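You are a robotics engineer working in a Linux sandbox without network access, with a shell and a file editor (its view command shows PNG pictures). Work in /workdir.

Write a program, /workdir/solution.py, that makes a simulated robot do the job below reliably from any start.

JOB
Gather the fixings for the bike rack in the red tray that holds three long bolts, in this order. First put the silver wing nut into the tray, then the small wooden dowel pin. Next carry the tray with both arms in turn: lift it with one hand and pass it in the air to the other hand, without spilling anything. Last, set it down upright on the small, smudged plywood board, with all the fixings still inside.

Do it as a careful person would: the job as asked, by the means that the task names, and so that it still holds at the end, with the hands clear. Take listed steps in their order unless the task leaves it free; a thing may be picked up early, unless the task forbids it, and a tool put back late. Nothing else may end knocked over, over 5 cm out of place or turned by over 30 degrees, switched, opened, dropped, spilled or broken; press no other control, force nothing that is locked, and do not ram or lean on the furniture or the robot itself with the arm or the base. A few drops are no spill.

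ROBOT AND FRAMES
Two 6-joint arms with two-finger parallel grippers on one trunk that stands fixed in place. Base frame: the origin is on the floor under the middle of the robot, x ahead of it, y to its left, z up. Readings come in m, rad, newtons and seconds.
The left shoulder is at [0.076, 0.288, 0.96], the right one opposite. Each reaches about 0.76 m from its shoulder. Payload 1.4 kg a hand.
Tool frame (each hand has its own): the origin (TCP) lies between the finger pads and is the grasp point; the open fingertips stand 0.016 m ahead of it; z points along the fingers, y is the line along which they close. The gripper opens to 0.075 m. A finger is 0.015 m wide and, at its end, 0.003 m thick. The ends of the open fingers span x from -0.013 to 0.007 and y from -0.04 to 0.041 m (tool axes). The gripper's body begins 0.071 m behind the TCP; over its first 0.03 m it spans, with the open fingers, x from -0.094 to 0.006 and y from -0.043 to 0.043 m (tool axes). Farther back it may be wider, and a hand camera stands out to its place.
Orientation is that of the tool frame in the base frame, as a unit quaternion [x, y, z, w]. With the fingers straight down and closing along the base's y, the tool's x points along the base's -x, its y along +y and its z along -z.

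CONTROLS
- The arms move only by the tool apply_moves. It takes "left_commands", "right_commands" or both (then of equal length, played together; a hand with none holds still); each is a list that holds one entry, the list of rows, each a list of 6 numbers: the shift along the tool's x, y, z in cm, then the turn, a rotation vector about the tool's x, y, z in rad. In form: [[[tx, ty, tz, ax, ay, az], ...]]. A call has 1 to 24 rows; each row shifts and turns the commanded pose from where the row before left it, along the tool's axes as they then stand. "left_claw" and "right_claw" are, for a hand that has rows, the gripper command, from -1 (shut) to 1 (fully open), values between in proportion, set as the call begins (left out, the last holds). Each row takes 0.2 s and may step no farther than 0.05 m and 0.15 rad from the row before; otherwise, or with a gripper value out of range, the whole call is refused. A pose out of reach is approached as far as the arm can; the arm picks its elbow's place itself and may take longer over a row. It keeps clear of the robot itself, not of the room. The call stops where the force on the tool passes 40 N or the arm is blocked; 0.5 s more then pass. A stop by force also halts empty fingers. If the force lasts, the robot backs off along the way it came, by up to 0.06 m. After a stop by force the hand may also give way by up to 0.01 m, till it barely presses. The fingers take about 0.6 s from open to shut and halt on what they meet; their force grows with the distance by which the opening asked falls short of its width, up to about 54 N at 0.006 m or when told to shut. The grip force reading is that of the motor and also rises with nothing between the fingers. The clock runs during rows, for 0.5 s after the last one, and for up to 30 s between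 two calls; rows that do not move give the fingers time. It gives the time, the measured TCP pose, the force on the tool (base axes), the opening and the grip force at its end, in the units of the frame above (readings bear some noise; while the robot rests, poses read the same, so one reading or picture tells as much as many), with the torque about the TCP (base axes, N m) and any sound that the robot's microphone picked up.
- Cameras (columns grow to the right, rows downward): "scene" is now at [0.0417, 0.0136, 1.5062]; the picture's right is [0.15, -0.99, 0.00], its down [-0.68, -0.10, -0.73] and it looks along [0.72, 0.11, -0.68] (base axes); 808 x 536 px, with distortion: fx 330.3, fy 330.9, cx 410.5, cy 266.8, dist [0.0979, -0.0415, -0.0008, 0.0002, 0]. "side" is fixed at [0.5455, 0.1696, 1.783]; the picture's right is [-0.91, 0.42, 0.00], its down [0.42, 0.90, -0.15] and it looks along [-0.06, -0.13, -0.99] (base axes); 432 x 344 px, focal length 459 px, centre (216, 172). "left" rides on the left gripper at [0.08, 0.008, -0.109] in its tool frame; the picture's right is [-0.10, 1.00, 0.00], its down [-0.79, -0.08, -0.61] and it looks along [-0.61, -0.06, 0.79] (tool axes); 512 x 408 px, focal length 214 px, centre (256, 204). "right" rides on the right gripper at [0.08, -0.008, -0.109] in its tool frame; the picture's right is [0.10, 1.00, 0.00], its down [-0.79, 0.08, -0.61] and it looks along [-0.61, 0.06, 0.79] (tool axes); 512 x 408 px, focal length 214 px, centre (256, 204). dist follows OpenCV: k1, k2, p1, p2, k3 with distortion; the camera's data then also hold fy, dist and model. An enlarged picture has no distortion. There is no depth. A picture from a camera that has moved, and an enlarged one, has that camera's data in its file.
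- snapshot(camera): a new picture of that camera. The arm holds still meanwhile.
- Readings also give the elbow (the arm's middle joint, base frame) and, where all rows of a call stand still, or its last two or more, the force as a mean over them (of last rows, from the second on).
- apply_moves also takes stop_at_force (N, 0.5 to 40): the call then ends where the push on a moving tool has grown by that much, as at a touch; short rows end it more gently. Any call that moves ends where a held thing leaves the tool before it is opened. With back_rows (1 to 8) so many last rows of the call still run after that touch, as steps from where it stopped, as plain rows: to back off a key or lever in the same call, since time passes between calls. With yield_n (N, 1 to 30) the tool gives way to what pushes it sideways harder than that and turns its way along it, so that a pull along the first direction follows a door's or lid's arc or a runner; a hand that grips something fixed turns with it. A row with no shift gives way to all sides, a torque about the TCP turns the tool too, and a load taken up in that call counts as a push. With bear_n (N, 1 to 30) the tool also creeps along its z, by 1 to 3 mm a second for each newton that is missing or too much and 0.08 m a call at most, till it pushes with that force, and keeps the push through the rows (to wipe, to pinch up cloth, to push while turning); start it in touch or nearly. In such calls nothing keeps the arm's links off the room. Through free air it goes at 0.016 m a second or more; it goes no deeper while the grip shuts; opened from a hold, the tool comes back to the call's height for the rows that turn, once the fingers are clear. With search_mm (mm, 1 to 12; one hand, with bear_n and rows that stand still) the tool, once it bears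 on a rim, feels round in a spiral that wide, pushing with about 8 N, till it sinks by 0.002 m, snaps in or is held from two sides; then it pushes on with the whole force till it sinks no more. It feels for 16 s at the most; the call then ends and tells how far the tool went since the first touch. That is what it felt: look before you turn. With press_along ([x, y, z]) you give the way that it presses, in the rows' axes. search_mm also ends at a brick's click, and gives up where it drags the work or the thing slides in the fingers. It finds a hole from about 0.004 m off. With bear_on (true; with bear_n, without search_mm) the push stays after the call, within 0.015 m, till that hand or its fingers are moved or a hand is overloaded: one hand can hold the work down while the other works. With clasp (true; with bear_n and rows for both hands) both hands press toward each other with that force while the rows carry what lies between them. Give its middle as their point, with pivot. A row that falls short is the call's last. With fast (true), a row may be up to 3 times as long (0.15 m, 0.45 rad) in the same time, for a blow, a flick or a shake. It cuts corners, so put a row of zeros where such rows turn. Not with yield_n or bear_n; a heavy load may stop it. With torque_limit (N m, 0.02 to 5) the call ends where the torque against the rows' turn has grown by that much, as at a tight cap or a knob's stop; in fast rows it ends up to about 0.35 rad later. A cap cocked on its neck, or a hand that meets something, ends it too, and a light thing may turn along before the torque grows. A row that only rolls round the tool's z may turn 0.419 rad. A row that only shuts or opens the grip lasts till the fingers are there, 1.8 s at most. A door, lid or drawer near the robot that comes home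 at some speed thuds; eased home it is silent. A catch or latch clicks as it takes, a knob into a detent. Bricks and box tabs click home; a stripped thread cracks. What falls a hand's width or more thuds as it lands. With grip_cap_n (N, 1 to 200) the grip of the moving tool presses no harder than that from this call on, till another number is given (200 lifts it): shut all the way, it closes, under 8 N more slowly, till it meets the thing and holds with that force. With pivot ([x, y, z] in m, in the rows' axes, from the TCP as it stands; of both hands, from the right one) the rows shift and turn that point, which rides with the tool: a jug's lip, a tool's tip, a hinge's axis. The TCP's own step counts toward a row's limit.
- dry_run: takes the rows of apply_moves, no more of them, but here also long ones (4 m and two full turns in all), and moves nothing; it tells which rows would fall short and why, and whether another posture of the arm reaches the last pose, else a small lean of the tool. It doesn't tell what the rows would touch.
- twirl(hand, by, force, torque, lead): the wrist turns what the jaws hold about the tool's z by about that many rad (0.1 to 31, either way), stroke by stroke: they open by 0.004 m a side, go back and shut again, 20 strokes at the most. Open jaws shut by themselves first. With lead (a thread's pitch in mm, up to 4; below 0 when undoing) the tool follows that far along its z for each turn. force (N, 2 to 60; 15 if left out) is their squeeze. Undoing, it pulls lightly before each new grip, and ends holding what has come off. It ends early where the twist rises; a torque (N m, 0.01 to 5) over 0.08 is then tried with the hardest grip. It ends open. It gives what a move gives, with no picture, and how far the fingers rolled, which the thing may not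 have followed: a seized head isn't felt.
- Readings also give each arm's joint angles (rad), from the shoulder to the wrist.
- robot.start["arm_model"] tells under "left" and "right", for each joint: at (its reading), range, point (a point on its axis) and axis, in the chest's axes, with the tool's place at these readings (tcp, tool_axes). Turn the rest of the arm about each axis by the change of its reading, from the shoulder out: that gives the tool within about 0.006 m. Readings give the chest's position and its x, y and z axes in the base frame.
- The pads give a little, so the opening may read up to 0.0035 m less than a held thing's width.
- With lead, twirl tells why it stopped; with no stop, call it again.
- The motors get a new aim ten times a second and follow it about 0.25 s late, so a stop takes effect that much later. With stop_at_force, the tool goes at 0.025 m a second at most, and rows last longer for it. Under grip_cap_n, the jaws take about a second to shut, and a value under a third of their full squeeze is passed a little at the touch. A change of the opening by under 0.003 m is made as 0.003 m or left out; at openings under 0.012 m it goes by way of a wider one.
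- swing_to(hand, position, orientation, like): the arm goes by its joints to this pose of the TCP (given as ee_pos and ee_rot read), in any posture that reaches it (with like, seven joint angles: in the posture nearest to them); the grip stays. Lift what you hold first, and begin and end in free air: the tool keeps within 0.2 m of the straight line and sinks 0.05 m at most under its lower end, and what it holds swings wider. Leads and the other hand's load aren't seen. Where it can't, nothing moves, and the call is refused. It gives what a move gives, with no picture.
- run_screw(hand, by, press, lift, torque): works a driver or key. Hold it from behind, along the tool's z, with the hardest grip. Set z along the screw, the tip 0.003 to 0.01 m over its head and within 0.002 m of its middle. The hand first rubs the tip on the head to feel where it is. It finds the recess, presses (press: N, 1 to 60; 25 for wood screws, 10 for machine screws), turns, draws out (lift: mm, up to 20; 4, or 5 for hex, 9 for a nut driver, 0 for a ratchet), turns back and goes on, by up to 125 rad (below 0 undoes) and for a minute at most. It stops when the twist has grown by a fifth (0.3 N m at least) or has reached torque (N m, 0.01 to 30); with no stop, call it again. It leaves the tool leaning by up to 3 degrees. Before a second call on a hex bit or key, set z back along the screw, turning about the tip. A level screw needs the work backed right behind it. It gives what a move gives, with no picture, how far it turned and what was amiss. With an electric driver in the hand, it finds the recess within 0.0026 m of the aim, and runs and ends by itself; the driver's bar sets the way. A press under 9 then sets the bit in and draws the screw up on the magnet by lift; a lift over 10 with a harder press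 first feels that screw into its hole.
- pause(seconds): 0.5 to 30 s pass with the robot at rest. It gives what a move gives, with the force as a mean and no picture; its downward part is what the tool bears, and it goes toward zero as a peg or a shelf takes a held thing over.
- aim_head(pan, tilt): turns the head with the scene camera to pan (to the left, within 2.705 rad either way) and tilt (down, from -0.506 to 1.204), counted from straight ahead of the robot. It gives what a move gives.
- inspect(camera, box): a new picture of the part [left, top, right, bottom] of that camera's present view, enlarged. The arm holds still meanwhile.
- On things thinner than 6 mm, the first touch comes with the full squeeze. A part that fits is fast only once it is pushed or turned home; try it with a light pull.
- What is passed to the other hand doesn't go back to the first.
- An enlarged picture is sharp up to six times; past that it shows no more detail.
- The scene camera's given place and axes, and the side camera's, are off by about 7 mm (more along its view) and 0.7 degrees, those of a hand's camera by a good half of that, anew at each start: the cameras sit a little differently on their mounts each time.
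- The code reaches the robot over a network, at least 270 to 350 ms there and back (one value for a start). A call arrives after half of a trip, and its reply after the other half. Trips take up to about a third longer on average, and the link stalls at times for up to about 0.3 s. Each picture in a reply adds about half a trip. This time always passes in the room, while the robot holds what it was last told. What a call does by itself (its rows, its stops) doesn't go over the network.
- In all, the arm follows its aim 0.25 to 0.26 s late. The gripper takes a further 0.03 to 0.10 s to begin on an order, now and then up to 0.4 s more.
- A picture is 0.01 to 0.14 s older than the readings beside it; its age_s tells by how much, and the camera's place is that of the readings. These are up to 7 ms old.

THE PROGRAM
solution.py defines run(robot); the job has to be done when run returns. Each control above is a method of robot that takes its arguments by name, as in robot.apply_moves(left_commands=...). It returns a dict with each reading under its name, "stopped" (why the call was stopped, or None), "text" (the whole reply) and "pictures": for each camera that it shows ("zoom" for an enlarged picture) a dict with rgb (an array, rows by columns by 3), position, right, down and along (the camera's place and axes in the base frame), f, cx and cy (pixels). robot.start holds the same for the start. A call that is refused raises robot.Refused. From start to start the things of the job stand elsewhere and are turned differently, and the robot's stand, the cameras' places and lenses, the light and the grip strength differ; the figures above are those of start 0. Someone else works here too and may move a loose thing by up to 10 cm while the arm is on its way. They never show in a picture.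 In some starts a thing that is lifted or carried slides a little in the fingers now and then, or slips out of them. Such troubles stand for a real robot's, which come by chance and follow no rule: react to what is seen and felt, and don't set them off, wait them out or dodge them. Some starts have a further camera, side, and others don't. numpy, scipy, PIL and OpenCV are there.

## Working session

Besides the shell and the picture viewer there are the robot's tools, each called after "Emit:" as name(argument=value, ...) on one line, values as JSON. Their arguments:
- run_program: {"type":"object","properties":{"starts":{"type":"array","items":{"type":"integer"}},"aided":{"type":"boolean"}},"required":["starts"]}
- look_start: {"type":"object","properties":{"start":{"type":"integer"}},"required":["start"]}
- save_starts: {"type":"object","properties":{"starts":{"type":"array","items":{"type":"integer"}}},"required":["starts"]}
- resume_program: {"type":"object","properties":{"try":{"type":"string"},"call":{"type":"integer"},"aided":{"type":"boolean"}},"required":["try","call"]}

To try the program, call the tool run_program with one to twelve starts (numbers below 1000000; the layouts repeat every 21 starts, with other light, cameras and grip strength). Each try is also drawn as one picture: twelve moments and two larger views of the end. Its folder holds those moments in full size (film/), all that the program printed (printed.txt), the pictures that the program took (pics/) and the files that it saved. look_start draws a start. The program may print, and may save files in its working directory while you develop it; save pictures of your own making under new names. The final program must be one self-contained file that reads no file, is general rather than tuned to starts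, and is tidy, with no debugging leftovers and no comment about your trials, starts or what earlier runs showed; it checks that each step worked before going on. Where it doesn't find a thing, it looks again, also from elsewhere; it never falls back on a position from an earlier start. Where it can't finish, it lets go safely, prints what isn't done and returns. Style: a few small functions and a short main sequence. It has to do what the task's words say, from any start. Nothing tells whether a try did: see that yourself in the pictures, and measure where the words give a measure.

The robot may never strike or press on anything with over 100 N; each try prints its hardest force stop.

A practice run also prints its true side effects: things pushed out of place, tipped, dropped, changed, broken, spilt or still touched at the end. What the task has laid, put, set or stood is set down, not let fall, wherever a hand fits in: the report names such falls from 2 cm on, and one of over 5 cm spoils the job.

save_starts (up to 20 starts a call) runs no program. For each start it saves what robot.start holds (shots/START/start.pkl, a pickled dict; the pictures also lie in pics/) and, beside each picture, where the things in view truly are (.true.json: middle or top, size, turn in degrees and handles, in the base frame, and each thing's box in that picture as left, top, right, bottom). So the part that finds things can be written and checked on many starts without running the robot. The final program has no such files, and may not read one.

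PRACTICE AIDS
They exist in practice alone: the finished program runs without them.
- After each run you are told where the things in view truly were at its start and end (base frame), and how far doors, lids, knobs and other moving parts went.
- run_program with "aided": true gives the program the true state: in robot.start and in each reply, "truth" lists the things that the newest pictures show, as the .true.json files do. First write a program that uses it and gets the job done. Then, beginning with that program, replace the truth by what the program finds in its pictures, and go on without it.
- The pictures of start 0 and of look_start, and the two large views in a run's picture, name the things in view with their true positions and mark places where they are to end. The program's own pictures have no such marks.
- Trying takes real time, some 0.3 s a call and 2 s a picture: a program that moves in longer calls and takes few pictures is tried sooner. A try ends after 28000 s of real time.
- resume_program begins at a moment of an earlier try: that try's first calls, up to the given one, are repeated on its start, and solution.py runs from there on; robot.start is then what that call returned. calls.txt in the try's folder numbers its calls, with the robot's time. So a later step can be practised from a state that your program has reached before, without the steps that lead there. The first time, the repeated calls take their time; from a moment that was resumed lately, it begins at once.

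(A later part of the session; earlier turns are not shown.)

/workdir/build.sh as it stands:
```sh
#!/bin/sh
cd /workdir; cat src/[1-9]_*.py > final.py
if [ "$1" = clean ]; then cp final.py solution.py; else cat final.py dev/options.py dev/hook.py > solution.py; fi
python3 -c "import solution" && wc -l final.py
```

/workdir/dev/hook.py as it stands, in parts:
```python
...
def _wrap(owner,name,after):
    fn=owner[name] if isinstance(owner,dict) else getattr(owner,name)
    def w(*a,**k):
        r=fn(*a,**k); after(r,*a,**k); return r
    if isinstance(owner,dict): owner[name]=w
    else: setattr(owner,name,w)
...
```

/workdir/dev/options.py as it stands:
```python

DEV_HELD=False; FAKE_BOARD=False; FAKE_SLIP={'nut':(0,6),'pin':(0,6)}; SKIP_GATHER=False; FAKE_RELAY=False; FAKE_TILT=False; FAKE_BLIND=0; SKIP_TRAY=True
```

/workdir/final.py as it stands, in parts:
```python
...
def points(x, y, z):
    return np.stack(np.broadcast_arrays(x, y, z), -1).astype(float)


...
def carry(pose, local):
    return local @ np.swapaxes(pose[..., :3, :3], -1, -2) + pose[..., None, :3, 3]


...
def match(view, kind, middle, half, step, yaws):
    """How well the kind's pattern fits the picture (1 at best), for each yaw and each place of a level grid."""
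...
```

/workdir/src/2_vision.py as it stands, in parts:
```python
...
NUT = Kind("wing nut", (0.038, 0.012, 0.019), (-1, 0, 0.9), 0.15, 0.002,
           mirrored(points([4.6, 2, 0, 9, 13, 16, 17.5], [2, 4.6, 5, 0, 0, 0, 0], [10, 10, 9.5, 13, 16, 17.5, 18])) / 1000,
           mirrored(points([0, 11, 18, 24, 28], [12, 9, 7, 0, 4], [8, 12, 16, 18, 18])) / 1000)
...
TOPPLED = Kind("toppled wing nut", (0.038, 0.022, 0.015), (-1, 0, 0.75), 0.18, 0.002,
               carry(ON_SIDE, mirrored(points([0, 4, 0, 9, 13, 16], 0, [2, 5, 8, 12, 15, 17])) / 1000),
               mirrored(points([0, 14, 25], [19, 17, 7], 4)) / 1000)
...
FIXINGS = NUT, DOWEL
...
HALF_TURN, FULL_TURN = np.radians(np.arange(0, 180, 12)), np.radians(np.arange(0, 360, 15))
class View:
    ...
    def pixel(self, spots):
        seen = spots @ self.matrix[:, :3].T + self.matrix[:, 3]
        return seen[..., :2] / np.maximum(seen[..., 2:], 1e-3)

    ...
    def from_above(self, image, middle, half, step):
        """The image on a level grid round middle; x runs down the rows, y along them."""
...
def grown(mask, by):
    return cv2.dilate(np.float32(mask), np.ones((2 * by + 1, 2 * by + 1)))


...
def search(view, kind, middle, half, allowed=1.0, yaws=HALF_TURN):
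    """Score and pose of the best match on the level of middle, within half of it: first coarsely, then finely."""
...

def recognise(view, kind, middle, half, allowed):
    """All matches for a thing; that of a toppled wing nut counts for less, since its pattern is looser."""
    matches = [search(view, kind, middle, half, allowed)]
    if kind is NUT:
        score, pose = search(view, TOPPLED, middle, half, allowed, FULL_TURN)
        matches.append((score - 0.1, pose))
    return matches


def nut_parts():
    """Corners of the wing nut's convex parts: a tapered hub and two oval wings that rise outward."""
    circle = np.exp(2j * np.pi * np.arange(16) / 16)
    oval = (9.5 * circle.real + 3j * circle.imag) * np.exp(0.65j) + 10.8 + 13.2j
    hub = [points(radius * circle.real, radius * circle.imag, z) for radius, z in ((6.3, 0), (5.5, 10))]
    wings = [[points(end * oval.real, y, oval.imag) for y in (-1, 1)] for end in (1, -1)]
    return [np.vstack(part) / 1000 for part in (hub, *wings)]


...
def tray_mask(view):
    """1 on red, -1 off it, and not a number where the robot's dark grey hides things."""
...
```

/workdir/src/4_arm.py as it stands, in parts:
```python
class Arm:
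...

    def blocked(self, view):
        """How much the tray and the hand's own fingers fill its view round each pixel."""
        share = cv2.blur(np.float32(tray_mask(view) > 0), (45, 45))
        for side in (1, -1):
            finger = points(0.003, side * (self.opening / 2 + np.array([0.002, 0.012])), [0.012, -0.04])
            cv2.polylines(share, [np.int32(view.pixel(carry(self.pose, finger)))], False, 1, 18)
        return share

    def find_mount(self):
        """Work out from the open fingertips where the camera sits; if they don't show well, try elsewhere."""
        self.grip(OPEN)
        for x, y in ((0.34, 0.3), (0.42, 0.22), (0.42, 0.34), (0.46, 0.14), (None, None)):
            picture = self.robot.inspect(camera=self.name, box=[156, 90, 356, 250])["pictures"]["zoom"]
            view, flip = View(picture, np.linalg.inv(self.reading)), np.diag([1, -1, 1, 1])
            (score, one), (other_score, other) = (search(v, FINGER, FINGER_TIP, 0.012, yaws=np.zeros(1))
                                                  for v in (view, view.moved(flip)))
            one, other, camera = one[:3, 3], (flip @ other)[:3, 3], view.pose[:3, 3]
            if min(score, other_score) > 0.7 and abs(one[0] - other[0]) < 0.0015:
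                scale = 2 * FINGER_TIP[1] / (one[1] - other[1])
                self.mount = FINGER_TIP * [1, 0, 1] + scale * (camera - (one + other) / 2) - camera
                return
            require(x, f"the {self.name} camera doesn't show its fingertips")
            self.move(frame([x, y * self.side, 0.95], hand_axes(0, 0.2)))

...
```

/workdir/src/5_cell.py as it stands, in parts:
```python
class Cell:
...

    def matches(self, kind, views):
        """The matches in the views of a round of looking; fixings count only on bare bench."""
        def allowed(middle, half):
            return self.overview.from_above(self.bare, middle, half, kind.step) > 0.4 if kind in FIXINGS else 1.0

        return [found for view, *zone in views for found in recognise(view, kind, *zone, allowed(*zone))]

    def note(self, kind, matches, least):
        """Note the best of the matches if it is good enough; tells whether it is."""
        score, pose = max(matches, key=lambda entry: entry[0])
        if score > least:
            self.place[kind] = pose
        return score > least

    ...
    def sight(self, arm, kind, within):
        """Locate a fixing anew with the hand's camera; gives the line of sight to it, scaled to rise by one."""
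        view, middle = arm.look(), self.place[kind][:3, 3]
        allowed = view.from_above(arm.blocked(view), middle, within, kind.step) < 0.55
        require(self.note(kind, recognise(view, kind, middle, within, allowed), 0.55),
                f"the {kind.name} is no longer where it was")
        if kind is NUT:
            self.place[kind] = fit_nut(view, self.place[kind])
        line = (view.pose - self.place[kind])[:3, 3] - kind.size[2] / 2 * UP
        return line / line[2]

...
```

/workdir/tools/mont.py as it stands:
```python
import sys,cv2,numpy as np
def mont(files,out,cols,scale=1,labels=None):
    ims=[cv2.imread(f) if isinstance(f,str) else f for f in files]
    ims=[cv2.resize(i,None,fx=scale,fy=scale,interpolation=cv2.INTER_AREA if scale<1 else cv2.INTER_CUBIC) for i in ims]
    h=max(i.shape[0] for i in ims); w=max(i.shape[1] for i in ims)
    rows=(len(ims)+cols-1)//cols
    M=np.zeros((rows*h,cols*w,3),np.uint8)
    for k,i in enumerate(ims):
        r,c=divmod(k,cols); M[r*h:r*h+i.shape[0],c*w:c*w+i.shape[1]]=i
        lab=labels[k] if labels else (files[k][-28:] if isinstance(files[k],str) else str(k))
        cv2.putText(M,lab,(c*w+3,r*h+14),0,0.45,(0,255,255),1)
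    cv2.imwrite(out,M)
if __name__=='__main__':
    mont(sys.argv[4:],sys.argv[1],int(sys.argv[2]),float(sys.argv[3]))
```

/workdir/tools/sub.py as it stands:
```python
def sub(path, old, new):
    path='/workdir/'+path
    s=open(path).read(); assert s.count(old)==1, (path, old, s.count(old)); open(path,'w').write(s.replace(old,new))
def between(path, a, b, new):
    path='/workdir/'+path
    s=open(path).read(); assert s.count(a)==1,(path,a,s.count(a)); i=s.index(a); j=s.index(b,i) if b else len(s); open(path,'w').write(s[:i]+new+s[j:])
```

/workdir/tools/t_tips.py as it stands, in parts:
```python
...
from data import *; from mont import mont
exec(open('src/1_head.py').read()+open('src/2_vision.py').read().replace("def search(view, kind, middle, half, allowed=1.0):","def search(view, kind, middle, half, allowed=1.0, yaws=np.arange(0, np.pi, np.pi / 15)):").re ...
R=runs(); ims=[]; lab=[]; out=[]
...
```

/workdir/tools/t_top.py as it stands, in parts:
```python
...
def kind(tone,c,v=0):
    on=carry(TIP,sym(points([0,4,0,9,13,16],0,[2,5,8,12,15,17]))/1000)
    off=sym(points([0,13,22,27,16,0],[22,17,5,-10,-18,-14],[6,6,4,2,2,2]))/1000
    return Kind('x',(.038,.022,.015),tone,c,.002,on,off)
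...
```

Emit:
run_program(starts=[22,24,26,28,31,35,37,39], aided=true)

```text
start 22: the program ran to its end; ended at 436 s after 286 calls; force stops 0; side effects: none; picture: runs/026_start22/film.png
truly, at the start (base frame, m): wing nut middle [0.535, -0.02, 0.772], turned 59.0 degrees; bolt tray middle [0.56, 0.191, 0.782], turned 67.0 degrees; dowel pin middle [0.423, 0.243, 0.767], turned 57.0 degrees; rough plywood blank middle [0.594, -0.179, 0.771], turned -136.0 degrees; long bolt middle [0.535, 0.204, 0.773], turned 67.0 degrees; long bolt middle [0.559, 0.189, 0.773], turned -113.0 degrees; long bolt middle [0.587, 0.182, 0.773], turned 67.0 degrees
truly, at the end (base frame, m): wing nut middle [0.543, 0.195, 0.773], turned 12.0 degrees; bolt tray middle [0.558, 0.192, 0.782], turned 67.0 degrees; dowel pin middle [0.57, 0.17, 0.778], turned 159.0 degrees; rough plywood blank middle [0.594, -0.179, 0.771], turned -136.0 degrees; plywood strip middle [0.665, 0.583, 0.784], turned -90.0 degrees; plywood strip middle [0.665, 0.584, 0.769], turned -90.0 degrees; long bolt middle [0.531, 0.206, 0.773], turned 65.0 degrees
truly, parts that move: bench cupboard door turns from 0 (shut) to 105 (open) degrees: 0 at the start, 0 to 0 on the way, 0 at the end
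Setback: the wing nut slipped out of the left hand
Setback: the dowel pin is no longer where it was
Setback: the dowel pin slipped out of the left hand
Done.

start 24: the program ran to its end; ended at 283 s after 206 calls; force stops 0; side effects: wing nut was dropped, not set down; wing nut was let fall 10 cm into its place; picture: runs/026_start24/film.png
truly, at the start (base frame, m): wing nut middle [0.545, -0.044, 0.772], turned -48.0 degrees; bolt tray middle [0.629, 0.117, 0.782], turned -95.0 degrees; dowel pin middle [0.459, -0.017, 0.767], turned -15.0 degrees; rough plywood blank middle [0.509, -0.27, 0.771], turned -71.0 degrees; long bolt middle [0.601, 0.117, 0.773], turned -95.0 degrees; long bolt middle [0.629, 0.119, 0.773], turned 85.0 degrees
truly, at the end (base frame, m): wing nut middle [0.606, 0.073, 0.776], turned -44.0 degrees; bolt tray middle [0.629, 0.117, 0.782], turned -95.0 degrees; dowel pin middle [0.643, 0.101, 0.78], turned -24.0 degrees; rough plywood blank middle [0.509, -0.27, 0.771], turned -71.0 degrees
truly, parts that move: bench cupboard door turns from 0 (shut) to 105 (open) degrees: 0 at the start, 0 to 0 on the way, 0 at the end; top bench drawer slides from 0 (shut) to 400 (open) mm: 0 at the start, 0 to 0 on the way, 0 at the end
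Setback: the wing nut slipped out of the left hand
Setback: the dowel pin slipped out of the left hand
Done.

start 26: the program ran to its end; ended at 363 s after 246 calls; force stops 0; side effects: none; picture: runs/026_start26/film.png
truly, at the start (base frame, m): wing nut middle [0.456, 0.103, 0.772], turned 95.0 degrees; bolt tray middle [0.597, 0.149, 0.782], turned -172.0 degrees; dowel pin middle [0.461, 0.305, 0.767], turned 133.0 degrees; rough plywood blank middle [0.583, -0.113, 0.771], turned -50.0 degrees; long bolt middle [0.591, 0.176, 0.773], turned -172.0 degrees; long bolt middle [0.599, 0.149, 0.773], turned 8.0 degrees; long bolt middle [0.599, 0.121, 0.773], turned -172.0 degrees
truly, at the end (base frame, m): wing nut middle [0.58, 0.163, 0.776], turned -170.0 degrees; bolt tray middle [0.594, 0.15, 0.782], turned -172.0 degrees; dowel pin middle [0.601, 0.134, 0.771], turned 180.0 degrees; rough plywood blank middle [0.583, -0.113, 0.771], turned -50.0 degrees
truly, parts that move: bench cupboard door turns from 0 (shut) to 105 (open) degrees: 0 at the start, 0 to 0 on the way, 0 at the end; top bench drawer slides from 0 (shut) to 400 (open) mm: 0 at the start, 0 to 0 on the way, 0 at the end
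Setback: the wing nut slipped out of the left hand
Setback: the dowel pin slipped out of the left hand
Done.

start 28: the program ran to its end; ended at 300 s after 182 calls; force stops 0; side effects: dowel was dropped, not set down; dowel pin was let fall 9 cm into its place; picture: runs/026_start28/film.png
truly, at the start (base frame, m): wing nut middle [0.397, 0.062, 0.772], turned -68.0 degrees; bolt tray middle [0.548, 0.168, 0.782], turned -26.0 degrees; dowel pin middle [0.401, 0.177, 0.767], turned -32.0 degrees; rough plywood blank middle [0.494, -0.114, 0.771], turned 148.0 degrees; long bolt middle [0.538, 0.142, 0.773], turned -26.0 degrees; long bolt middle [0.546, 0.169, 0.773], turned 154.0 degrees; long bolt middle [0.563, 0.192, 0.773], turned -26.0 degrees
truly, at the end (base frame, m): wing nut middle [0.538, 0.205, 0.776], turned 83.0 degrees; bolt tray middle [0.548, 0.168, 0.782], turned -26.0 degrees; dowel pin middle [0.494, 0.176, 0.771], turned -13.0 degrees; rough plywood blank middle [0.494, -0.114, 0.771], turned 148.0 degrees; plywood strip middle [0.665, 0.641, 0.784], turned -90.0 degrees
truly, parts that move: bench cupboard door turns from 0 (shut) to 105 (open) degrees: 0 at the start, 0 to 0 on the way, 0 at the end; top bench drawer slides from 0 (shut) to 400 (open) mm: 0 at the start, 0 to 0 on the way, 0 at the end
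Setback: the wing nut slipped out of the left hand
Setback: the dowel pin slipped out of the left hand
Done.

start 31: the program ran to its end; ended at 358 s after 249 calls; force stops 0; side effects: none; picture: runs/026_start31/film.png
truly, at the start (base frame, m): wing nut middle [0.46, -0.036, 0.772], turned -16.0 degrees; bolt tray middle [0.562, 0.147, 0.782], turned 0.0 degrees; dowel pin middle [0.439, 0.25, 0.767], turned 74.0 degrees; rough plywood blank middle [0.574, -0.201, 0.771], turned -51.0 degrees; long bolt middle [0.565, 0.175, 0.773], turned 0.0 degrees; long bolt middle [0.56, 0.147, 0.773], turned 180.0 degrees; long bolt middle [0.564, 0.119, 0.773], turned 0.0 degrees; pencil middle [0.68, 0.15, 0.766], turned -78.0 degrees
truly, at the end (base frame, m): wing nut middle [0.586, 0.161, 0.776], turned 8.0 degrees; bolt tray middle [0.564, 0.144, 0.782], turned 0.0 degrees; dowel pin middle [0.549, 0.131, 0.771], turned -8.0 degrees; rough plywood blank middle [0.574, -0.201, 0.771], turned -51.0 degrees
truly, parts that move: bench cupboard door turns from 0 (shut) to 105 (open) degrees: 0 at the start, 0 to 0 on the way, 0 at the end
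Setback: the wing nut slipped out of the left hand
Setback: the dowel pin slipped out of the left hand
Done.

start 35: the program ran to its end; ended at 304 s after 212 calls; force stops 0; side effects: none; picture: runs/026_start35/film.png
truly, at the start (base frame, m): wing nut middle [0.575, -0.058, 0.772], turned -55.0 degrees; bolt tray middle [0.528, 0.114, 0.782], turned 0.0 degrees; dowel pin middle [0.471, 0.2, 0.767], turned 159.0 degrees; rough plywood blank middle [0.636, -0.23, 0.771], turned -86.0 degrees; long bolt middle [0.53, 0.142, 0.773], turned 0.0 degrees; long bolt middle [0.526, 0.114, 0.773], turned -180.0 degrees; long bolt middle [0.53, 0.086, 0.773], turned 0.0 degrees
truly, at the end (base frame, m): wing nut middle [0.521, 0.131, 0.776], turned 21.0 degrees; bolt tray middle [0.527, 0.112, 0.782], turned 0.0 degrees; dowel pin middle [0.511, 0.095, 0.771], turned 169.0 degrees; rough plywood blank middle [0.636, -0.23, 0.771], turned -86.0 degrees
truly, parts that move: bench cupboard door turns from 0 (shut) to 105 (open) degrees: 0 at the start, 0 to 0 on the way, 0 at the end
Setback: the wing nut slipped out of the right hand
Done.

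start 37: the program ran to its end; ended at 316 s after 214 calls; force stops 0; side effects: wing nut was dropped, not set down; wing nut was let fall 8 cm into its place; picture: runs/026_start37/film.png
truly, at the start (base frame, m): wing nut middle [0.588, 0.138, 0.772], turned -124.0 degrees; bolt tray middle [0.579, 0.284, 0.782], turned -64.0 degrees; dowel pin middle [0.467, 0.234, 0.767], turned -83.0 degrees; rough plywood blank middle [0.586, -0.107, 0.771], turned 56.0 degrees; long bolt middle [0.555, 0.27, 0.773], turned -64.0 degrees; long bolt middle [0.578, 0.286, 0.773], turned 116.0 degrees; long bolt middle [0.605, 0.294, 0.773], turned -64.0 degrees
truly, at the end (base frame, m): wing nut middle [0.612, 0.258, 0.776], turned 162.0 degrees; bolt tray middle [0.586, 0.283, 0.782], turned -68.0 degrees; dowel pin middle [0.572, 0.277, 0.78], turned 2.0 degrees; rough plywood blank middle [0.586, -0.107, 0.771], turned 56.0 degrees; long bolt middle [0.561, 0.27, 0.773], turned -68.0 degrees; long bolt middle [0.585, 0.285, 0.773], turned 112.0 degrees; long bolt middle [0.613, 0.292, 0.773], turned -67.0 degrees
truly, parts that move: top bench drawer slides from 0 (shut) to 400 (open) mm: 0 at the start, 0 to 0 on the way, 0 at the end
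Setback: the wing nut slipped out of the left hand
Setback: the dowel pin slipped out of the left hand
Setback: the left hand missed the dowel pin
Done.

start 39: the program ran to its end; ended at 478 s after 309 calls; force stops 0; side effects: none; picture: runs/026_start39/film.png
truly, at the start (base frame, m): wing nut middle [0.485, -0.04, 0.772], turned -93.0 degrees; bolt tray middle [0.591, 0.16, 0.782], turned 121.0 degrees; dowel pin middle [0.439, 0.017, 0.767], turned -110.0 degrees; rough plywood blank middle [0.54, -0.323, 0.771], turned -30.0 degrees; long bolt middle [0.566, 0.148, 0.773], turned 121.0 degrees; long bolt middle [0.592, 0.158, 0.773], turned -59.0 degrees; long bolt middle [0.614, 0.176, 0.773], turned 121.0 degrees
truly, at the end (base frame, m): wing nut middle [0.6, 0.187, 0.776], turned 26.0 degrees; bolt tray middle [0.592, 0.161, 0.782], turned 120.0 degrees; dowel pin middle [0.567, 0.167, 0.771], turned -69.0 degrees; rough plywood blank middle [0.54, -0.323, 0.771], turned -30.0 degrees
truly, parts that move: bench cupboard door turns from 0 (shut) to 105 (open) degrees: 0 at the start, 0 to 0 on the way, 0 at the end
Setback: the wing nut slipped out of the left hand
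Setback: the wing nut is no longer where it was
Setback: the dowel pin slipped out of the left hand
Done.
```

```bash
cd /workdir; printf '\nDEV_HELD=False; FAKE_BOARD=False; FAKE_SLIP={}; SKIP_GATHER=False; FAKE_RELAY=False; FAKE_TILT=False; FAKE_BLIND=3; SKIP_TRAY=True\n' > dev/options.py; ./build.sh; for s in 21 22 23 24 25 26 27 28 29 30; do ls runs/*_start$s/pics/000_side.png 2>/dev/null | head -1; done
```

```text
1064 final.py
runs/009_start21/pics/000_side.png
runs/009_start22/pics/000_side.png
runs/009_start23/pics/000_side.png
runs/009_start24/pics/000_side.png
runs/009_start25/pics/000_side.png
runs/009_start26/pics/000_side.png
runs/009_start27/pics/000_side.png
runs/009_start28/pics/000_side.png
runs/009_start29/pics/000_side.png
runs/009_start30/pics/000_side.png
```

Emit:
run_program(starts=[23,25,27,29,32,40], aided=true)

```text
start 23: the program ran to its end; ended at 295 s after 214 calls; force stops 0; side effects: none; picture: runs/027_start23/film.png
truly, at the start (base frame, m): wing nut middle [0.567, 0.032, 0.772], turned 12.0 degrees; bolt tray middle [0.674, 0.163, 0.782], turned -97.0 degrees; dowel pin middle [0.55, 0.241, 0.767], turned 32.0 degrees; rough plywood blank middle [0.543, -0.076, 0.771], turned -3.0 degrees; long bolt middle [0.646, 0.164, 0.773], turned -97.0 degrees; long bolt middle [0.674, 0.165, 0.773], turned 83.0 degrees; long bolt middle [0.702, 0.157, 0.773], turned -97.0 degrees
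truly, at the end (base frame, m): wing nut middle [0.664, 0.17, 0.776], turned -13.0 degrees; bolt tray middle [0.675, 0.165, 0.782], turned -97.0 degrees; dowel pin middle [0.673, 0.185, 0.777], turned -7.0 degrees; rough plywood blank middle [0.543, -0.076, 0.771], turned -3.0 degrees
truly, parts that move: top bench drawer slides from 0 (shut) to 400 (open) mm: 0 at the start, 0 to 0 on the way, 0 at the end; bench cupboard door turns from 0 (shut) to 105 (open) degrees: 0 at the start, 0 to 0 on the way, 0 at the end
Done.

start 25: the program ran to its end; ended at 298 s after 217 calls; force stops 0; side effects: none; picture: runs/027_start25/film.png
truly, at the start (base frame, m): wing nut middle [0.537, -0.03, 0.772], turned 125.0 degrees; bolt tray middle [0.583, 0.14, 0.782], turned 101.0 degrees; dowel pin middle [0.486, 0.16, 0.767], turned 62.0 degrees; rough plywood blank middle [0.496, -0.163, 0.771], turned -8.0 degrees; long bolt middle [0.555, 0.137, 0.773], turned 101.0 degrees; long bolt middle [0.584, 0.137, 0.773], turned -79.0 degrees; long bolt middle [0.61, 0.148, 0.773], turned 101.0 degrees
truly, at the end (base frame, m): wing nut middle [0.594, 0.129, 0.776], turned 168.0 degrees; bolt tray middle [0.58, 0.142, 0.782], turned 101.0 degrees; dowel pin middle [0.567, 0.161, 0.78], turned 176.0 degrees; rough plywood blank middle [0.496, -0.163, 0.771], turned -8.0 degrees
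truly, parts that move: top bench drawer slides from 0 (shut) to 400 (open) mm: 0 at the start, 0 to 0 on the way, 0 at the end; bench cupboard door turns from 0 (shut) to 105 (open) degrees: 0 at the start, 0 to 0 on the way, 0 at the end
Done.

start 27: the program ran to its end; ended at 501 s after 339 calls; force stops 0; side effects: none; picture: runs/027_start27/film.png
truly, at the start (base frame, m): wing nut middle [0.533, 0.016, 0.772], turned 109.0 degrees; bolt tray middle [0.581, 0.208, 0.782], turned 50.0 degrees; dowel pin middle [0.457, 0.164, 0.767], turned -132.0 degrees; rough plywood blank middle [0.568, -0.145, 0.771], turned 160.0 degrees; long bolt middle [0.561, 0.228, 0.773], turned 50.0 degrees; long bolt middle [0.579, 0.206, 0.773], turned -130.0 degrees; long bolt middle [0.604, 0.192, 0.773], turned 50.0 degrees
truly, at the end (base frame, m): wing nut middle [0.548, 0.2, 0.771], turned -178.0 degrees; bolt tray middle [0.584, 0.208, 0.782], turned 52.0 degrees; dowel pin middle [0.581, 0.19, 0.78], turned 147.0 degrees; rough plywood blank middle [0.568, -0.145, 0.771], turned 160.0 degrees; long bolt middle [0.557, 0.231, 0.773], turned 46.0 degrees
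truly, parts that move: top bench drawer slides from 0 (shut) to 400 (open) mm: 0 at the start, 0 to 0 on the way, 0 at the end; bench cupboard door turns from 0 (shut) to 105 (open) degrees: 0 at the start, 0 to 0 on the way, 0 at the end
Setback: the wing nut is no longer where it was
Setback: the wing nut slipped out of the left hand
Done.

start 29: the program ran to its end; ended at 277 s after 189 calls; force stops 0; side effects: none; picture: runs/027_start29/film.png
truly, at the start (base frame, m): wing nut middle [0.464, 0.092, 0.772], turned 157.0 degrees; bolt tray middle [0.483, 0.217, 0.782], turned 177.0 degrees; dowel pin middle [0.553, 0.048, 0.767], turned 121.0 degrees; rough plywood blank middle [0.557, -0.278, 0.771], turned 47.0 degrees; long bolt middle [0.479, 0.189, 0.773], turned 177.0 degrees; long bolt middle [0.485, 0.217, 0.773], turned -3.0 degrees; long bolt middle [0.482, 0.245, 0.773], turned 177.0 degrees; pencil middle [0.68, 0.1, 0.766], turned -78.0 degrees
truly, at the end (base frame, m): wing nut middle [0.462, 0.239, 0.776], turned 134.0 degrees; bolt tray middle [0.485, 0.218, 0.782], turned 177.0 degrees; dowel pin middle [0.459, 0.201, 0.771], turned 176.0 degrees; rough plywood blank middle [0.557, -0.278, 0.771], turned 47.0 degrees; long bolt middle [0.484, 0.249, 0.773], turned 174.0 degrees; long bolt middle [0.485, 0.216, 0.773], turned -1.0 degrees; long bolt middle [0.48, 0.19, 0.773], turned 176.0 degrees
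truly, parts that move: top bench drawer slides from 0 (shut) to 400 (open) mm: 0 at the start, 0 to 0 on the way, 0 at the end; bench cupboard door turns from 0 (shut) to 105 (open) degrees: 0 at the start, 0 to 0 on the way, 0 at the end
Done.

start 32: the program ran to its end; ended at 489 s after 296 calls; force stops 0; side effects: none; picture: runs/027_start32/film.png
truly, at the start (base frame, m): wing nut middle [0.543, 0.11, 0.772], turned 65.0 degrees; bolt tray middle [0.525, 0.307, 0.782], turned -127.0 degrees; dowel pin middle [0.505, 0.082, 0.767], turned 81.0 degrees; rough plywood blank middle [0.492, -0.063, 0.771], turned 27.0 degrees; long bolt middle [0.501, 0.322, 0.773], turned -127.0 degrees; long bolt middle [0.527, 0.309, 0.773], turned 53.0 degrees; long bolt middle [0.546, 0.288, 0.773], turned -127.0 degrees
truly, at the end (base frame, m): wing nut middle [0.537, 0.035, 0.772], turned 50.0 degrees; bolt tray middle [0.525, 0.307, 0.782], turned -127.0 degrees; dowel pin middle [0.505, 0.082, 0.767], turned 81.0 degrees; rough plywood blank middle [0.492, -0.063, 0.771], turned 27.0 degrees; long bolt middle [0.501, 0.322, 0.773], turned -127.0 degrees; long bolt middle [0.527, 0.309, 0.773], turned 53.0 degrees; long bolt middle [0.546, 0.288, 0.773], turned -127.0 degrees; plywood strip middle [0.681, 0.546, 0.784], turned -90.0 degrees
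truly, parts that move: top bench drawer slides from 0 (shut) to 400 (open) mm: 0 at the start, 0 to 0 on the way, 0 at the end; bench cupboard door turns from 0 (shut) to 105 (open) degrees: 0 at the start, 0 to 0 on the way, 0 at the end
Setback: the wing nut is no longer where it was
Setback: the wing nut is no longer where it was
Setback: the wing nut is no longer where it was
Setback: the wing nut is no longer where it was
Setback: the wing nut is no longer where it was
Not done: wing nut in the tray; dowel pin in the tray; tray passed over and set on the board

start 40: the program ran to its end; ended at 281 s after 194 calls; force stops 0; side effects: none; picture: runs/027_start40/film.png
truly, at the start (base frame, m): wing nut middle [0.497, 0.273, 0.772], turned 99.0 degrees; bolt tray middle [0.592, 0.115, 0.782], turned -168.0 degrees; dowel pin middle [0.514, 0.364, 0.767], turned -14.0 degrees; rough plywood blank middle [0.648, -0.106, 0.771], turned -19.0 degrees; long bolt middle [0.594, 0.115, 0.773], turned 12.0 degrees; long bolt middle [0.595, 0.087, 0.773], turned -168.0 degrees; long bolt middle [0.584, 0.142, 0.773], turned -168.0 degrees
truly, at the end (base frame, m): wing nut middle [0.575, 0.128, 0.776], turned 19.0 degrees; bolt tray middle [0.594, 0.114, 0.782], turned -168.0 degrees; dowel pin middle [0.602, 0.098, 0.771], turned 2.0 degrees; rough plywood blank middle [0.648, -0.106, 0.771], turned -19.0 degrees
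truly, parts that move: top bench drawer slides from 0 (shut) to 400 (open) mm: 0 at the start, 0 to 0 on the way, 0 at the end; bench cupboard door turns from 0 (shut) to 105 (open) degrees: 0 at the start, 0 to 0 on the way, 0 at the end
Done.
```

```bash
cd /workdir; grep -E 'SEARCH.*wing|TRUTH wing|!!|SIGHT|FAKE blind round 2' runs/027_start32/trace.txt | cut -c1-130 | awk '!/SEARCH  /||$0~/ (0\.[7-9]|1\.0)[0-9] /' | head -40; echo; grep -B8 -A3 'slipped' runs/027_start27/trace.txt | cut -c1-200 | head -30; grep -B12 'left the tool' runs/027_start27/trace.txt | cut -c1-200 | head -40
```

```text
      TRUTH wing nut [0.543, 0.11, 0.772] 65.0 0
  FAKE blind round 2
  SEARCH  toppled wing nut 0.88 [496.5, -465.2, 762.0] yaw 63
  SEARCH  toppled wing nut 0.70 [536.5, -213.0, 762.0] yaw -31
  SEARCH  wing nut 0.76 [510.7, 119.1, 762.0] yaw 93
  SEARCH  toppled wing nut 0.94 [522.5, 119.9, 762.0] yaw 58
  SEARCH  toppled wing nut 0.70 [533.5, 461.5, 762.0] yaw 10
  SEARCH  toppled wing nut 0.70 [622.3, -257.8, 762.0] yaw -144
  SEARCH  toppled wing nut 0.70 [606.2, -208.4, 762.0] yaw -32
  SEARCH  wing nut 0.74 [673.0, 166.4, 762.0] yaw 23
  SEARCH  toppled wing nut 0.73 [674.8, 163.3, 762.0] yaw 47
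  SEARCH #3 wing nut 0.94 [549.5, 102.5, 762.0] yaw 57
  SEARCH #4 toppled wing nut 0.84 [553.5, 108.9, 762.0] yaw 65
  SIGHT wing nut 0.045 at [551.0, 102.0, 762.0] yaw 64 line [-0.58 -0.47  1.  ]
      TRUTH wing nut [0.542, 0.092, 0.772] 61.0 0
      TRUTH wing nut [0.537, 0.042, 0.771] 51.0 0
  SEARCH #5 wing nut 0.44 [526.7, 79.9, 762.0] yaw 47
  SEARCH #6 toppled wing nut 0.32 [539.3, 79.8, 762.0] yaw -165
!! SETBACK the wing nut is no longer where it was
      TRUTH wing nut [0.537, 0.035, 0.772] 50.0 0
  FAKE blind round 2
  SEARCH  toppled wing nut 0.70 [546.2, -257.6, 762.0] yaw 8
  SEARCH  toppled wing nut 0.70 [531.6, -215.7, 762.0] yaw 172
  SEARCH  wing nut 0.73 [527.6, 62.5, 762.0] yaw 28
  SEARCH  toppled wing nut 0.82 [534.4, 64.3, 762.0] yaw 29
  SEARCH  toppled wing nut 0.86 [486.0, 317.0, 762.0] yaw 53
  SEARCH  toppled wing nut 0.70 [614.9, -254.3, 762.0] yaw 8
  SEARCH  toppled wing nut 0.70 [611.0, -210.6, 762.0] yaw -34
  SEARCH  toppled wing nut 0.77 [616.6, 160.2, 762.0] yaw -3
  SEARCH  toppled wing nut 0.75 [620.5, 407.9, 762.0] yaw -1
  SEARCH #9 wing nut 0.33 [448.5, 276.5, 762.0] yaw 46
  SEARCH #10 toppled wing nut 0.23 [441.5, 276.0, 762.0] yaw 180
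!! SETBACK the wing nut is no longer where it was
  FAKE blind round 2
  SEARCH  toppled wing nut 0.70 [540.6, -257.4, 762.0] yaw 9
  SEARCH  toppled wing nut 0.70 [538.3, -210.7, 762.0] yaw -32
  SEARCH  toppled wing nut 0.82 [536.8, 162.1, 762.0] yaw -4
  SEARCH  toppled wing nut 0.83 [482.0, 311.6, 762.0] yaw 53
  SEARCH  toppled wing nut 0.70 [622.1, -257.6, 762.0] yaw -146
  SEARCH  toppled wing nut 0.70 [610.9, -216.4, 762.0] yaw 172

      TRUTH wing nut [0.53, 0.019, 0.772] 133.0 4
  134 t218 l [0.519, 0.015, 0.788] y-53 l27 r-3 err [-1.8, 0.4, -5.6] [0.3, 0.6, -0.1] room 0.38 op 0.0117 F [5.5, -3.1, -0.8]
      TRUTH wing nut [0.529, 0.018, 0.772] 133.0 4
  135 t219 l [0.519, 0.015, 0.788] y-53 l27 r-3 err [-1.1, 1.8, -5.9] [0.2, 0.6, 0.0] room 0.38 op 0.0117 F [2.5, -1.7, -1.5]
      TRUTH wing nut [0.53, 0.018, 0.775] 133.0 3
  136 t220 l [0.519, 0.015, 0.788] y-53 l27 r-3 err [-1.1, 0.1, -2.7] [0.1, 0.4, -0.1] room 0.38 op 0.0117 F [3.6, -2.2, -1.1]
      TRUTH wing nut [0.529, 0.019, 0.779] 133.0 4
  137 t221 l [0.519, 0.015, 0.792] y-53 l27 r-3 err [-2.4, 0.3, -1.4] [0.2, 0.3, -0.1] room 0.37 op 0.0117 F [9.4, -4.7, -3.3]
      TRUTH wing nut [0.529, 0.019, 0.782] 133.0 3
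  138 t222 l [0.519, 0.015, 0.793] y-53 l27 r-3 err [-0.9, 1.9, -0.6] [0.1, 0.2, 0.0] room 0.37 op 0.0117 F [4.7, -3.0, -2.1]
  CREEP left to 12 ends at 11.4
      TRUTH wing nut [0.517, 0.005, 0.767] 83.0 114
   TEXT apply_moves stopped in row 3 (left hand): the held thing left the tool; the commanded pose is now the measured one stopped in row 3 (left hand): the held thing left the tool; the commanded pos
```

```bash
cd /workdir; cat > /tmp/e.py <<'EOF'
from sub import *
V='src/2_vision.py'; C='src/5_cell.py'; A='src/4_arm.py'
between(V,'def recognise(','def nut_parts','''def recognise(view, kind, middle, half, allowed):
    """Matches for a thing. Fixings count only where allowed and outside the tray; a toppled wing nut counts for less."""
    if kind not in FIXINGS:
        return [search(view, kind, middle, half)]
    red = view.from_above(np.float32(tray_mask(view) > 0), middle, half, kind.step)
    allowed = allowed & (cv2.blur(red, (19, 19)) < 0.55)
    matches = [search(view, kind, middle, half, allowed)]
    if kind is NUT:
        score, pose = search(view, TOPPLED, middle, half, allowed, FULL_TURN)
        matches.append((score - 0.1, pose))
    return matches


''')
between(C,'    def matches(','    def note(','''    def matches(self, kind, views):
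        """The matches in the views of a round of looking."""
        found = []
        for view, middle, half in views:
            found += recognise(view, kind, middle, half, self.overview.from_above(self.bare, middle, half, kind.step) > 0.4)
        return found

''')
sub(C,'view.from_above(arm.blocked(view), middle, within, kind.step) < 0.55','view.from_above(arm.fingers(view), middle, within, kind.step) == 0')
between(A,'    def blocked(','    def find_mount','''    def fingers(self, view):
        """Mask of the hand's own fingers in its camera's view."""
        mask = np.zeros(view.log.shape[:2], np.uint8)
        for side in (1, -1):
            finger = points(0.003, side * (self.opening / 2 + np.array([0.002, 0.012])), [0.012, -0.04])
            cv2.polylines(mask, [np.int32(view.pixel(carry(self.pose, finger)))], False, 1, 18)
        return mask

''')
EOF
cd tools; PYTHONPATH=. python3 /tmp/e.py; cd ..; printf '\nDEV_HELD=False; FAKE_BOARD=False; FAKE_SLIP={}; SKIP_GATHER=False; FAKE_RELAY=False; FAKE_TILT=False; FAKE_BLIND=3; SKIP_TRAY=True\n' > dev/options.py; cat >> dev/hook.py <<'EOF'
def _fing(r,a,v):
    im=v.picture['rgb'][...,::-1].copy(); im[(grown(r,1)-r)>0]=(0,255,0); cv2.imwrite('fingers.jpg',im)
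_wrap(Arm,'fingers',_fing)
EOF
./build.sh
```

```text
1068 final.py
```

Emit:
run_program(starts=[32,34], aided=true)

```text
start 32: the program ran to its end; ended at 259 s after 184 calls; force stops 0; side effects: none; picture: runs/028_start32/film.png
truly, at the start (base frame, m): wing nut middle [0.543, 0.11, 0.772], turned 65.0 degrees; bolt tray middle [0.525, 0.307, 0.782], turned -127.0 degrees; dowel pin middle [0.505, 0.082, 0.767], turned 81.0 degrees; rough plywood blank middle [0.492, -0.063, 0.771], turned 27.0 degrees; long bolt middle [0.501, 0.322, 0.773], turned -127.0 degrees; long bolt middle [0.527, 0.309, 0.773], turned 53.0 degrees; long bolt middle [0.546, 0.288, 0.773], turned -127.0 degrees
truly, at the end (base frame, m): wing nut middle [0.505, 0.307, 0.776], turned 61.0 degrees; bolt tray middle [0.53, 0.306, 0.782], turned -127.0 degrees; dowel pin middle [0.543, 0.293, 0.776], turned 113.0 degrees; rough plywood blank middle [0.492, -0.063, 0.771], turned 27.0 degrees; long bolt middle [0.498, 0.326, 0.773], turned -135.0 degrees; long bolt middle [0.523, 0.313, 0.773], turned 51.0 degrees; long bolt middle [0.555, 0.285, 0.772], turned -128.0 degrees
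truly, parts that move: top bench drawer slides from 0 (shut) to 400 (open) mm: 0 at the start, 0 to 0 on the way, 0 at the end; bench cupboard door turns from 0 (shut) to 105 (open) degrees: 0 at the start, 0 to 0 on the way, 0 at the end
Done.

start 34: the program ran to its end; ended at 260 s after 194 calls; force stops 0; side effects: none; picture: runs/028_start34/film.png
truly, at the start (base frame, m): wing nut middle [0.407, 0.059, 0.772], turned 4.0 degrees; bolt tray middle [0.528, 0.351, 0.782], turned -75.0 degrees; dowel pin middle [0.426, 0.214, 0.767], turned 146.0 degrees; rough plywood blank middle [0.43, -0.123, 0.771], turned 78.0 degrees; long bolt middle [0.502, 0.341, 0.773], turned -75.0 degrees; long bolt middle [0.527, 0.353, 0.773], turned 105.0 degrees; long bolt middle [0.556, 0.356, 0.773], turned -75.0 degrees
truly, at the end (base frame, m): wing nut middle [0.544, 0.338, 0.776], turned -12.0 degrees; bolt tray middle [0.528, 0.351, 0.782], turned -75.0 degrees; dowel pin middle [0.518, 0.327, 0.78], turned -176.0 degrees; rough plywood blank middle [0.43, -0.123, 0.771], turned 78.0 degrees; long bolt middle [0.502, 0.341, 0.773], turned -75.0 degrees; long bolt middle [0.52, 0.357, 0.773], turned 102.0 degrees; long bolt middle [0.556, 0.356, 0.773], turned -75.0 degrees; plywood strip middle [0.665, 0.675, 0.784], turned -90.0 degrees
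truly, parts that move: top bench drawer slides from 0 (shut) to 400 (open) mm: 0 at the start, 0 to 0 on the way, 0 at the end; bench cupboard door turns from 0 (shut) to 105 (open) degrees: 0 at the start, 0 to 0 on the way, 0 at the end
Done.
```

```bash
cd /workdir; cat > tools/nudge.py <<'EOF'
import sys,glob,re,numpy as np
for pre in sys.argv[1:]:
    out=[]
    for d in sorted(glob.glob('runs/%s*'%pre)):
        P=[]
        for l in open(d+'/trace.txt'):
            if 'plan_lift' in l: break
            m=re.match(r'\s+TRUTH bolt tray (\[.*\]) (\S+) (\S+)',l)
            if m: P.append(eval(m[1]))
        out.append(int(round(1000*np.linalg.norm(np.subtract(P[-1],P[0])))))
    print(pre,out)
EOF
python3 tools/nudge.py 022 023 026 027 028; grep -B3 -A1 'TRUTH bolt tray' runs/028_start32/trace.txt | grep -E ' t[0-9]+ |bolt tray' | cut -c1-150 | tail -24; python3 tools/mont.py view/a.png 2 1.0 runs/028_start32/fingers.jpg runs/028_start34/fingers.jpg
```

```text
022 [0, 0, 2, 2, 4, 1, 0, 3, 0, 4, 3]
023 [0, 2, 1, 2, 2, 2, 1, 1, 1, 0]
026 [2, 0, 3, 0, 4, 2, 7, 1]
027 [2, 4, 3, 2, 0, 2]
028 [5, 0]
      TRUTH bolt tray [0.525, 0.307, 0.782] -127.0 0
  96 t146 l [0.51, 0.28, 0.792] y63 l30 r8 err [0.3, 0.3, -7.5] [-0.0, -0.0, 0.0] room 0.58 op 0.0119 F [-1.5, -0.1, 4.0]
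      TRUTH bolt tray [0.53, 0.306, 0.782] -127.0 0
```

View /workdir/view/a.png

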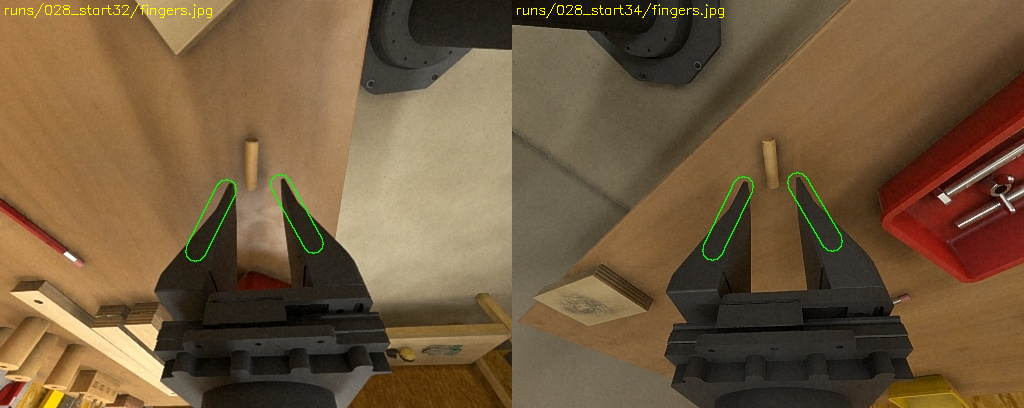

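```bash
cd /workdir; printf '\nDEV_HELD=False; FAKE_BOARD=True; FAKE_SLIP={}; SKIP_GATHER=False; FAKE_RELAY=True; FAKE_TILT=False; FAKE_BLIND=0; SKIP_TRAY=False\n' > dev/options.py; ./build.sh
```

```text
1068 final.py
```

Emit:
run_program(starts=[24,31,35,39,41,43], aided=true)

```text
start 24: the program ran to its end; ended at 582 s after 459 calls; force stops 0; side effects: none; picture: runs/029_start24/film.png
truly, at the start (base frame, m): wing nut middle [0.545, -0.044, 0.772], turned -48.0 degrees; bolt tray middle [0.629, 0.117, 0.782], turned -95.0 degrees; dowel pin middle [0.459, -0.017, 0.767], turned -15.0 degrees; rough plywood blank middle [0.509, -0.27, 0.771], turned -71.0 degrees; long bolt middle [0.601, 0.117, 0.773], turned -95.0 degrees; long bolt middle [0.629, 0.119, 0.773], turned 85.0 degrees
truly, at the end (base frame, m): wing nut middle [0.48, -0.253, 0.794], turned 16.0 degrees; bolt tray middle [0.506, -0.267, 0.8], turned -72.0 degrees; dowel pin middle [0.523, -0.261, 0.795], turned -17.0 degrees; rough plywood blank middle [0.509, -0.27, 0.771], turned -71.0 degrees; long bolt middle [0.474, -0.28, 0.791], turned -67.0 degrees; long bolt middle [0.5, -0.267, 0.791], turned 102.0 degrees; long bolt middle [0.534, -0.261, 0.791], turned -70.0 degrees
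truly, parts that move: bench cupboard door turns from 0 (shut) to 105 (open) degrees: 0 at the start, 0 to 0 on the way, 0 at the end; top bench drawer slides from 0 (shut) to 400 (open) mm: 0 at the start, 0 to 0 on the way, 0 at the end
Setback: the left hand missed the wing nut
Done.

start 31: the program ran to its end; ended at 568 s after 445 calls; force stops 0; side effects: none; picture: runs/029_start31/film.png
truly, at the start (base frame, m): wing nut middle [0.46, -0.036, 0.772], turned -16.0 degrees; bolt tray middle [0.562, 0.147, 0.782], turned 0.0 degrees; dowel pin middle [0.439, 0.25, 0.767], turned 74.0 degrees; rough plywood blank middle [0.574, -0.201, 0.771], turned -51.0 degrees; long bolt middle [0.565, 0.175, 0.773], turned 0.0 degrees; long bolt middle [0.56, 0.147, 0.773], turned 180.0 degrees; long bolt middle [0.564, 0.119, 0.773], turned 0.0 degrees; pencil middle [0.68, 0.15, 0.766], turned -78.0 degrees
truly, at the end (base frame, m): wing nut middle [0.602, -0.209, 0.793], turned -44.0 degrees; bolt tray middle [0.579, -0.204, 0.8], turned -53.0 degrees; dowel pin middle [0.579, -0.21, 0.789], turned -62.0 degrees; rough plywood blank middle [0.574, -0.201, 0.771], turned -51.0 degrees
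truly, parts that move: bench cupboard door turns from 0 (shut) to 105 (open) degrees: 0 at the start, 0 to 0 on the way, 0 at the end
Done.

start 35: the program ran to its end; ended at 540 s after 424 calls; force stops 0; side effects: none; picture: runs/029_start35/film.png
truly, at the start (base frame, m): wing nut middle [0.575, -0.058, 0.772], turned -55.0 degrees; bolt tray middle [0.528, 0.114, 0.782], turned 0.0 degrees; dowel pin middle [0.471, 0.2, 0.767], turned 159.0 degrees; rough plywood blank middle [0.636, -0.23, 0.771], turned -86.0 degrees; long bolt middle [0.53, 0.142, 0.773], turned 0.0 degrees; long bolt middle [0.526, 0.114, 0.773], turned -180.0 degrees; long bolt middle [0.53, 0.086, 0.773], turned 0.0 degrees
truly, at the end (base frame, m): wing nut middle [0.66, -0.21, 0.794], turned -165.0 degrees; bolt tray middle [0.638, -0.233, 0.8], turned -80.0 degrees; dowel pin middle [0.619, -0.205, 0.789], turned 93.0 degrees; rough plywood blank middle [0.636, -0.23, 0.771], turned -86.0 degrees
truly, parts that move: bench cupboard door turns from 0 (shut) to 105 (open) degrees: 0 at the start, 0 to 0 on the way, 0 at the end
Done.

start 39: the program ran to its end; ended at 526 s after 390 calls; force stops 0; side effects: none; picture: runs/029_start39/film.png
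truly, at the start (base frame, m): wing nut middle [0.485, -0.04, 0.772], turned -93.0 degrees; bolt tray middle [0.591, 0.16, 0.782], turned 121.0 degrees; dowel pin middle [0.439, 0.017, 0.767], turned -110.0 degrees; rough plywood blank middle [0.54, -0.323, 0.771], turned -30.0 degrees; long bolt middle [0.566, 0.148, 0.773], turned 121.0 degrees; long bolt middle [0.592, 0.158, 0.773], turned -59.0 degrees; long bolt middle [0.614, 0.176, 0.773], turned 121.0 degrees
truly, at the end (base frame, m): wing nut middle [0.548, -0.294, 0.799], turned -155.0 degrees; bolt tray middle [0.542, -0.324, 0.8], turned 130.0 degrees; dowel pin middle [0.518, -0.314, 0.789], turned 121.0 degrees; rough plywood blank middle [0.54, -0.323, 0.771], turned -30.0 degrees; long bolt middle [0.515, -0.339, 0.791], turned 133.0 degrees; long bolt middle [0.545, -0.321, 0.791], turned -54.0 degrees; long bolt middle [0.566, -0.3, 0.791], turned 129.0 degrees
truly, parts that move: bench cupboard door turns from 0 (shut) to 105 (open) degrees: 0 at the start, 0 to 0 on the way, 0 at the end
Done.

start 41: the program ran to its end; ended at 385 s after 262 calls; force stops 0; side effects: none; picture: runs/029_start41/film.png
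truly, at the start (base frame, m): wing nut middle [0.536, 0.082, 0.772], turned -27.0 degrees; bolt tray middle [0.448, 0.343, 0.782], turned 67.0 degrees; dowel pin middle [0.503, 0.177, 0.767], turned -147.0 degrees; rough plywood blank middle [0.425, -0.151, 0.771], turned -100.0 degrees; long bolt middle [0.423, 0.356, 0.773], turned 67.0 degrees; long bolt middle [0.447, 0.341, 0.773], turned -113.0 degrees; long bolt middle [0.475, 0.334, 0.773], turned 67.0 degrees
truly, at the end (base frame, m): wing nut middle [0.425, 0.33, 0.776], turned 66.0 degrees; bolt tray middle [0.448, 0.343, 0.782], turned 67.0 degrees; dowel pin middle [0.503, 0.177, 0.767], turned -147.0 degrees; rough plywood blank middle [0.425, -0.151, 0.771], turned -100.0 degrees; long bolt middle [0.416, 0.36, 0.773], turned 61.0 degrees; long bolt middle [0.451, 0.339, 0.773], turned -110.0 degrees; long bolt middle [0.475, 0.334, 0.773], turned 67.0 degrees; plywood strip middle [0.665, 0.612, 0.784], turned -90.0 degrees
truly, parts that move: bench cupboard door turns from 0 (shut) to 105 (open) degrees: 0 at the start, 0 to 0 on the way, 0 at the end; top bench drawer slides from 0 (shut) to 400 (open) mm: 0 at the start, 0 to 0 on the way, 0 at the end
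Setback: the dowel pin is out of reach
Setback: the dowel pin is out of reach
Setback: the dowel pin is out of reach
Setback: the dowel pin is out of reach
Setback: the dowel pin is out of reach
Not done: dowel pin in the tray; tray passed over and set on the board

start 43: the program ran to its end; ended at 588 s after 439 calls; force stops 0; side effects: none; picture: runs/029_start43/film.png
truly, at the start (base frame, m): wing nut middle [0.535, -0.02, 0.772], turned 59.0 degrees; bolt tray middle [0.56, 0.191, 0.782], turned 67.0 degrees; dowel pin middle [0.423, 0.243, 0.767], turned 57.0 degrees; rough plywood blank middle [0.594, -0.179, 0.771], turned -136.0 degrees; long bolt middle [0.535, 0.204, 0.773], turned 67.0 degrees; long bolt middle [0.559, 0.189, 0.773], turned -113.0 degrees; long bolt middle [0.587, 0.182, 0.773], turned 67.0 degrees
truly, at the end (base frame, m): wing nut middle [0.567, -0.179, 0.793], turned 12.0 degrees; bolt tray middle [0.602, -0.181, 0.8], turned 43.0 degrees; dowel pin middle [0.624, -0.163, 0.794], turned -16.0 degrees; rough plywood blank middle [0.594, -0.179, 0.771], turned -136.0 degrees; plywood strip middle [0.665, 0.583, 0.784], turned -90.0 degrees; plywood strip middle [0.665, 0.584, 0.769], turned -90.0 degrees
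truly, parts that move: bench cupboard door turns from 0 (shut) to 105 (open) degrees: 0 at the start, 0 to 0 on the way, 0 at the end; top bench drawer slides from 0 (shut) to 400 (open) mm: 0 at the start, 0 to 0 on the way, 0 at the end
Done.
```

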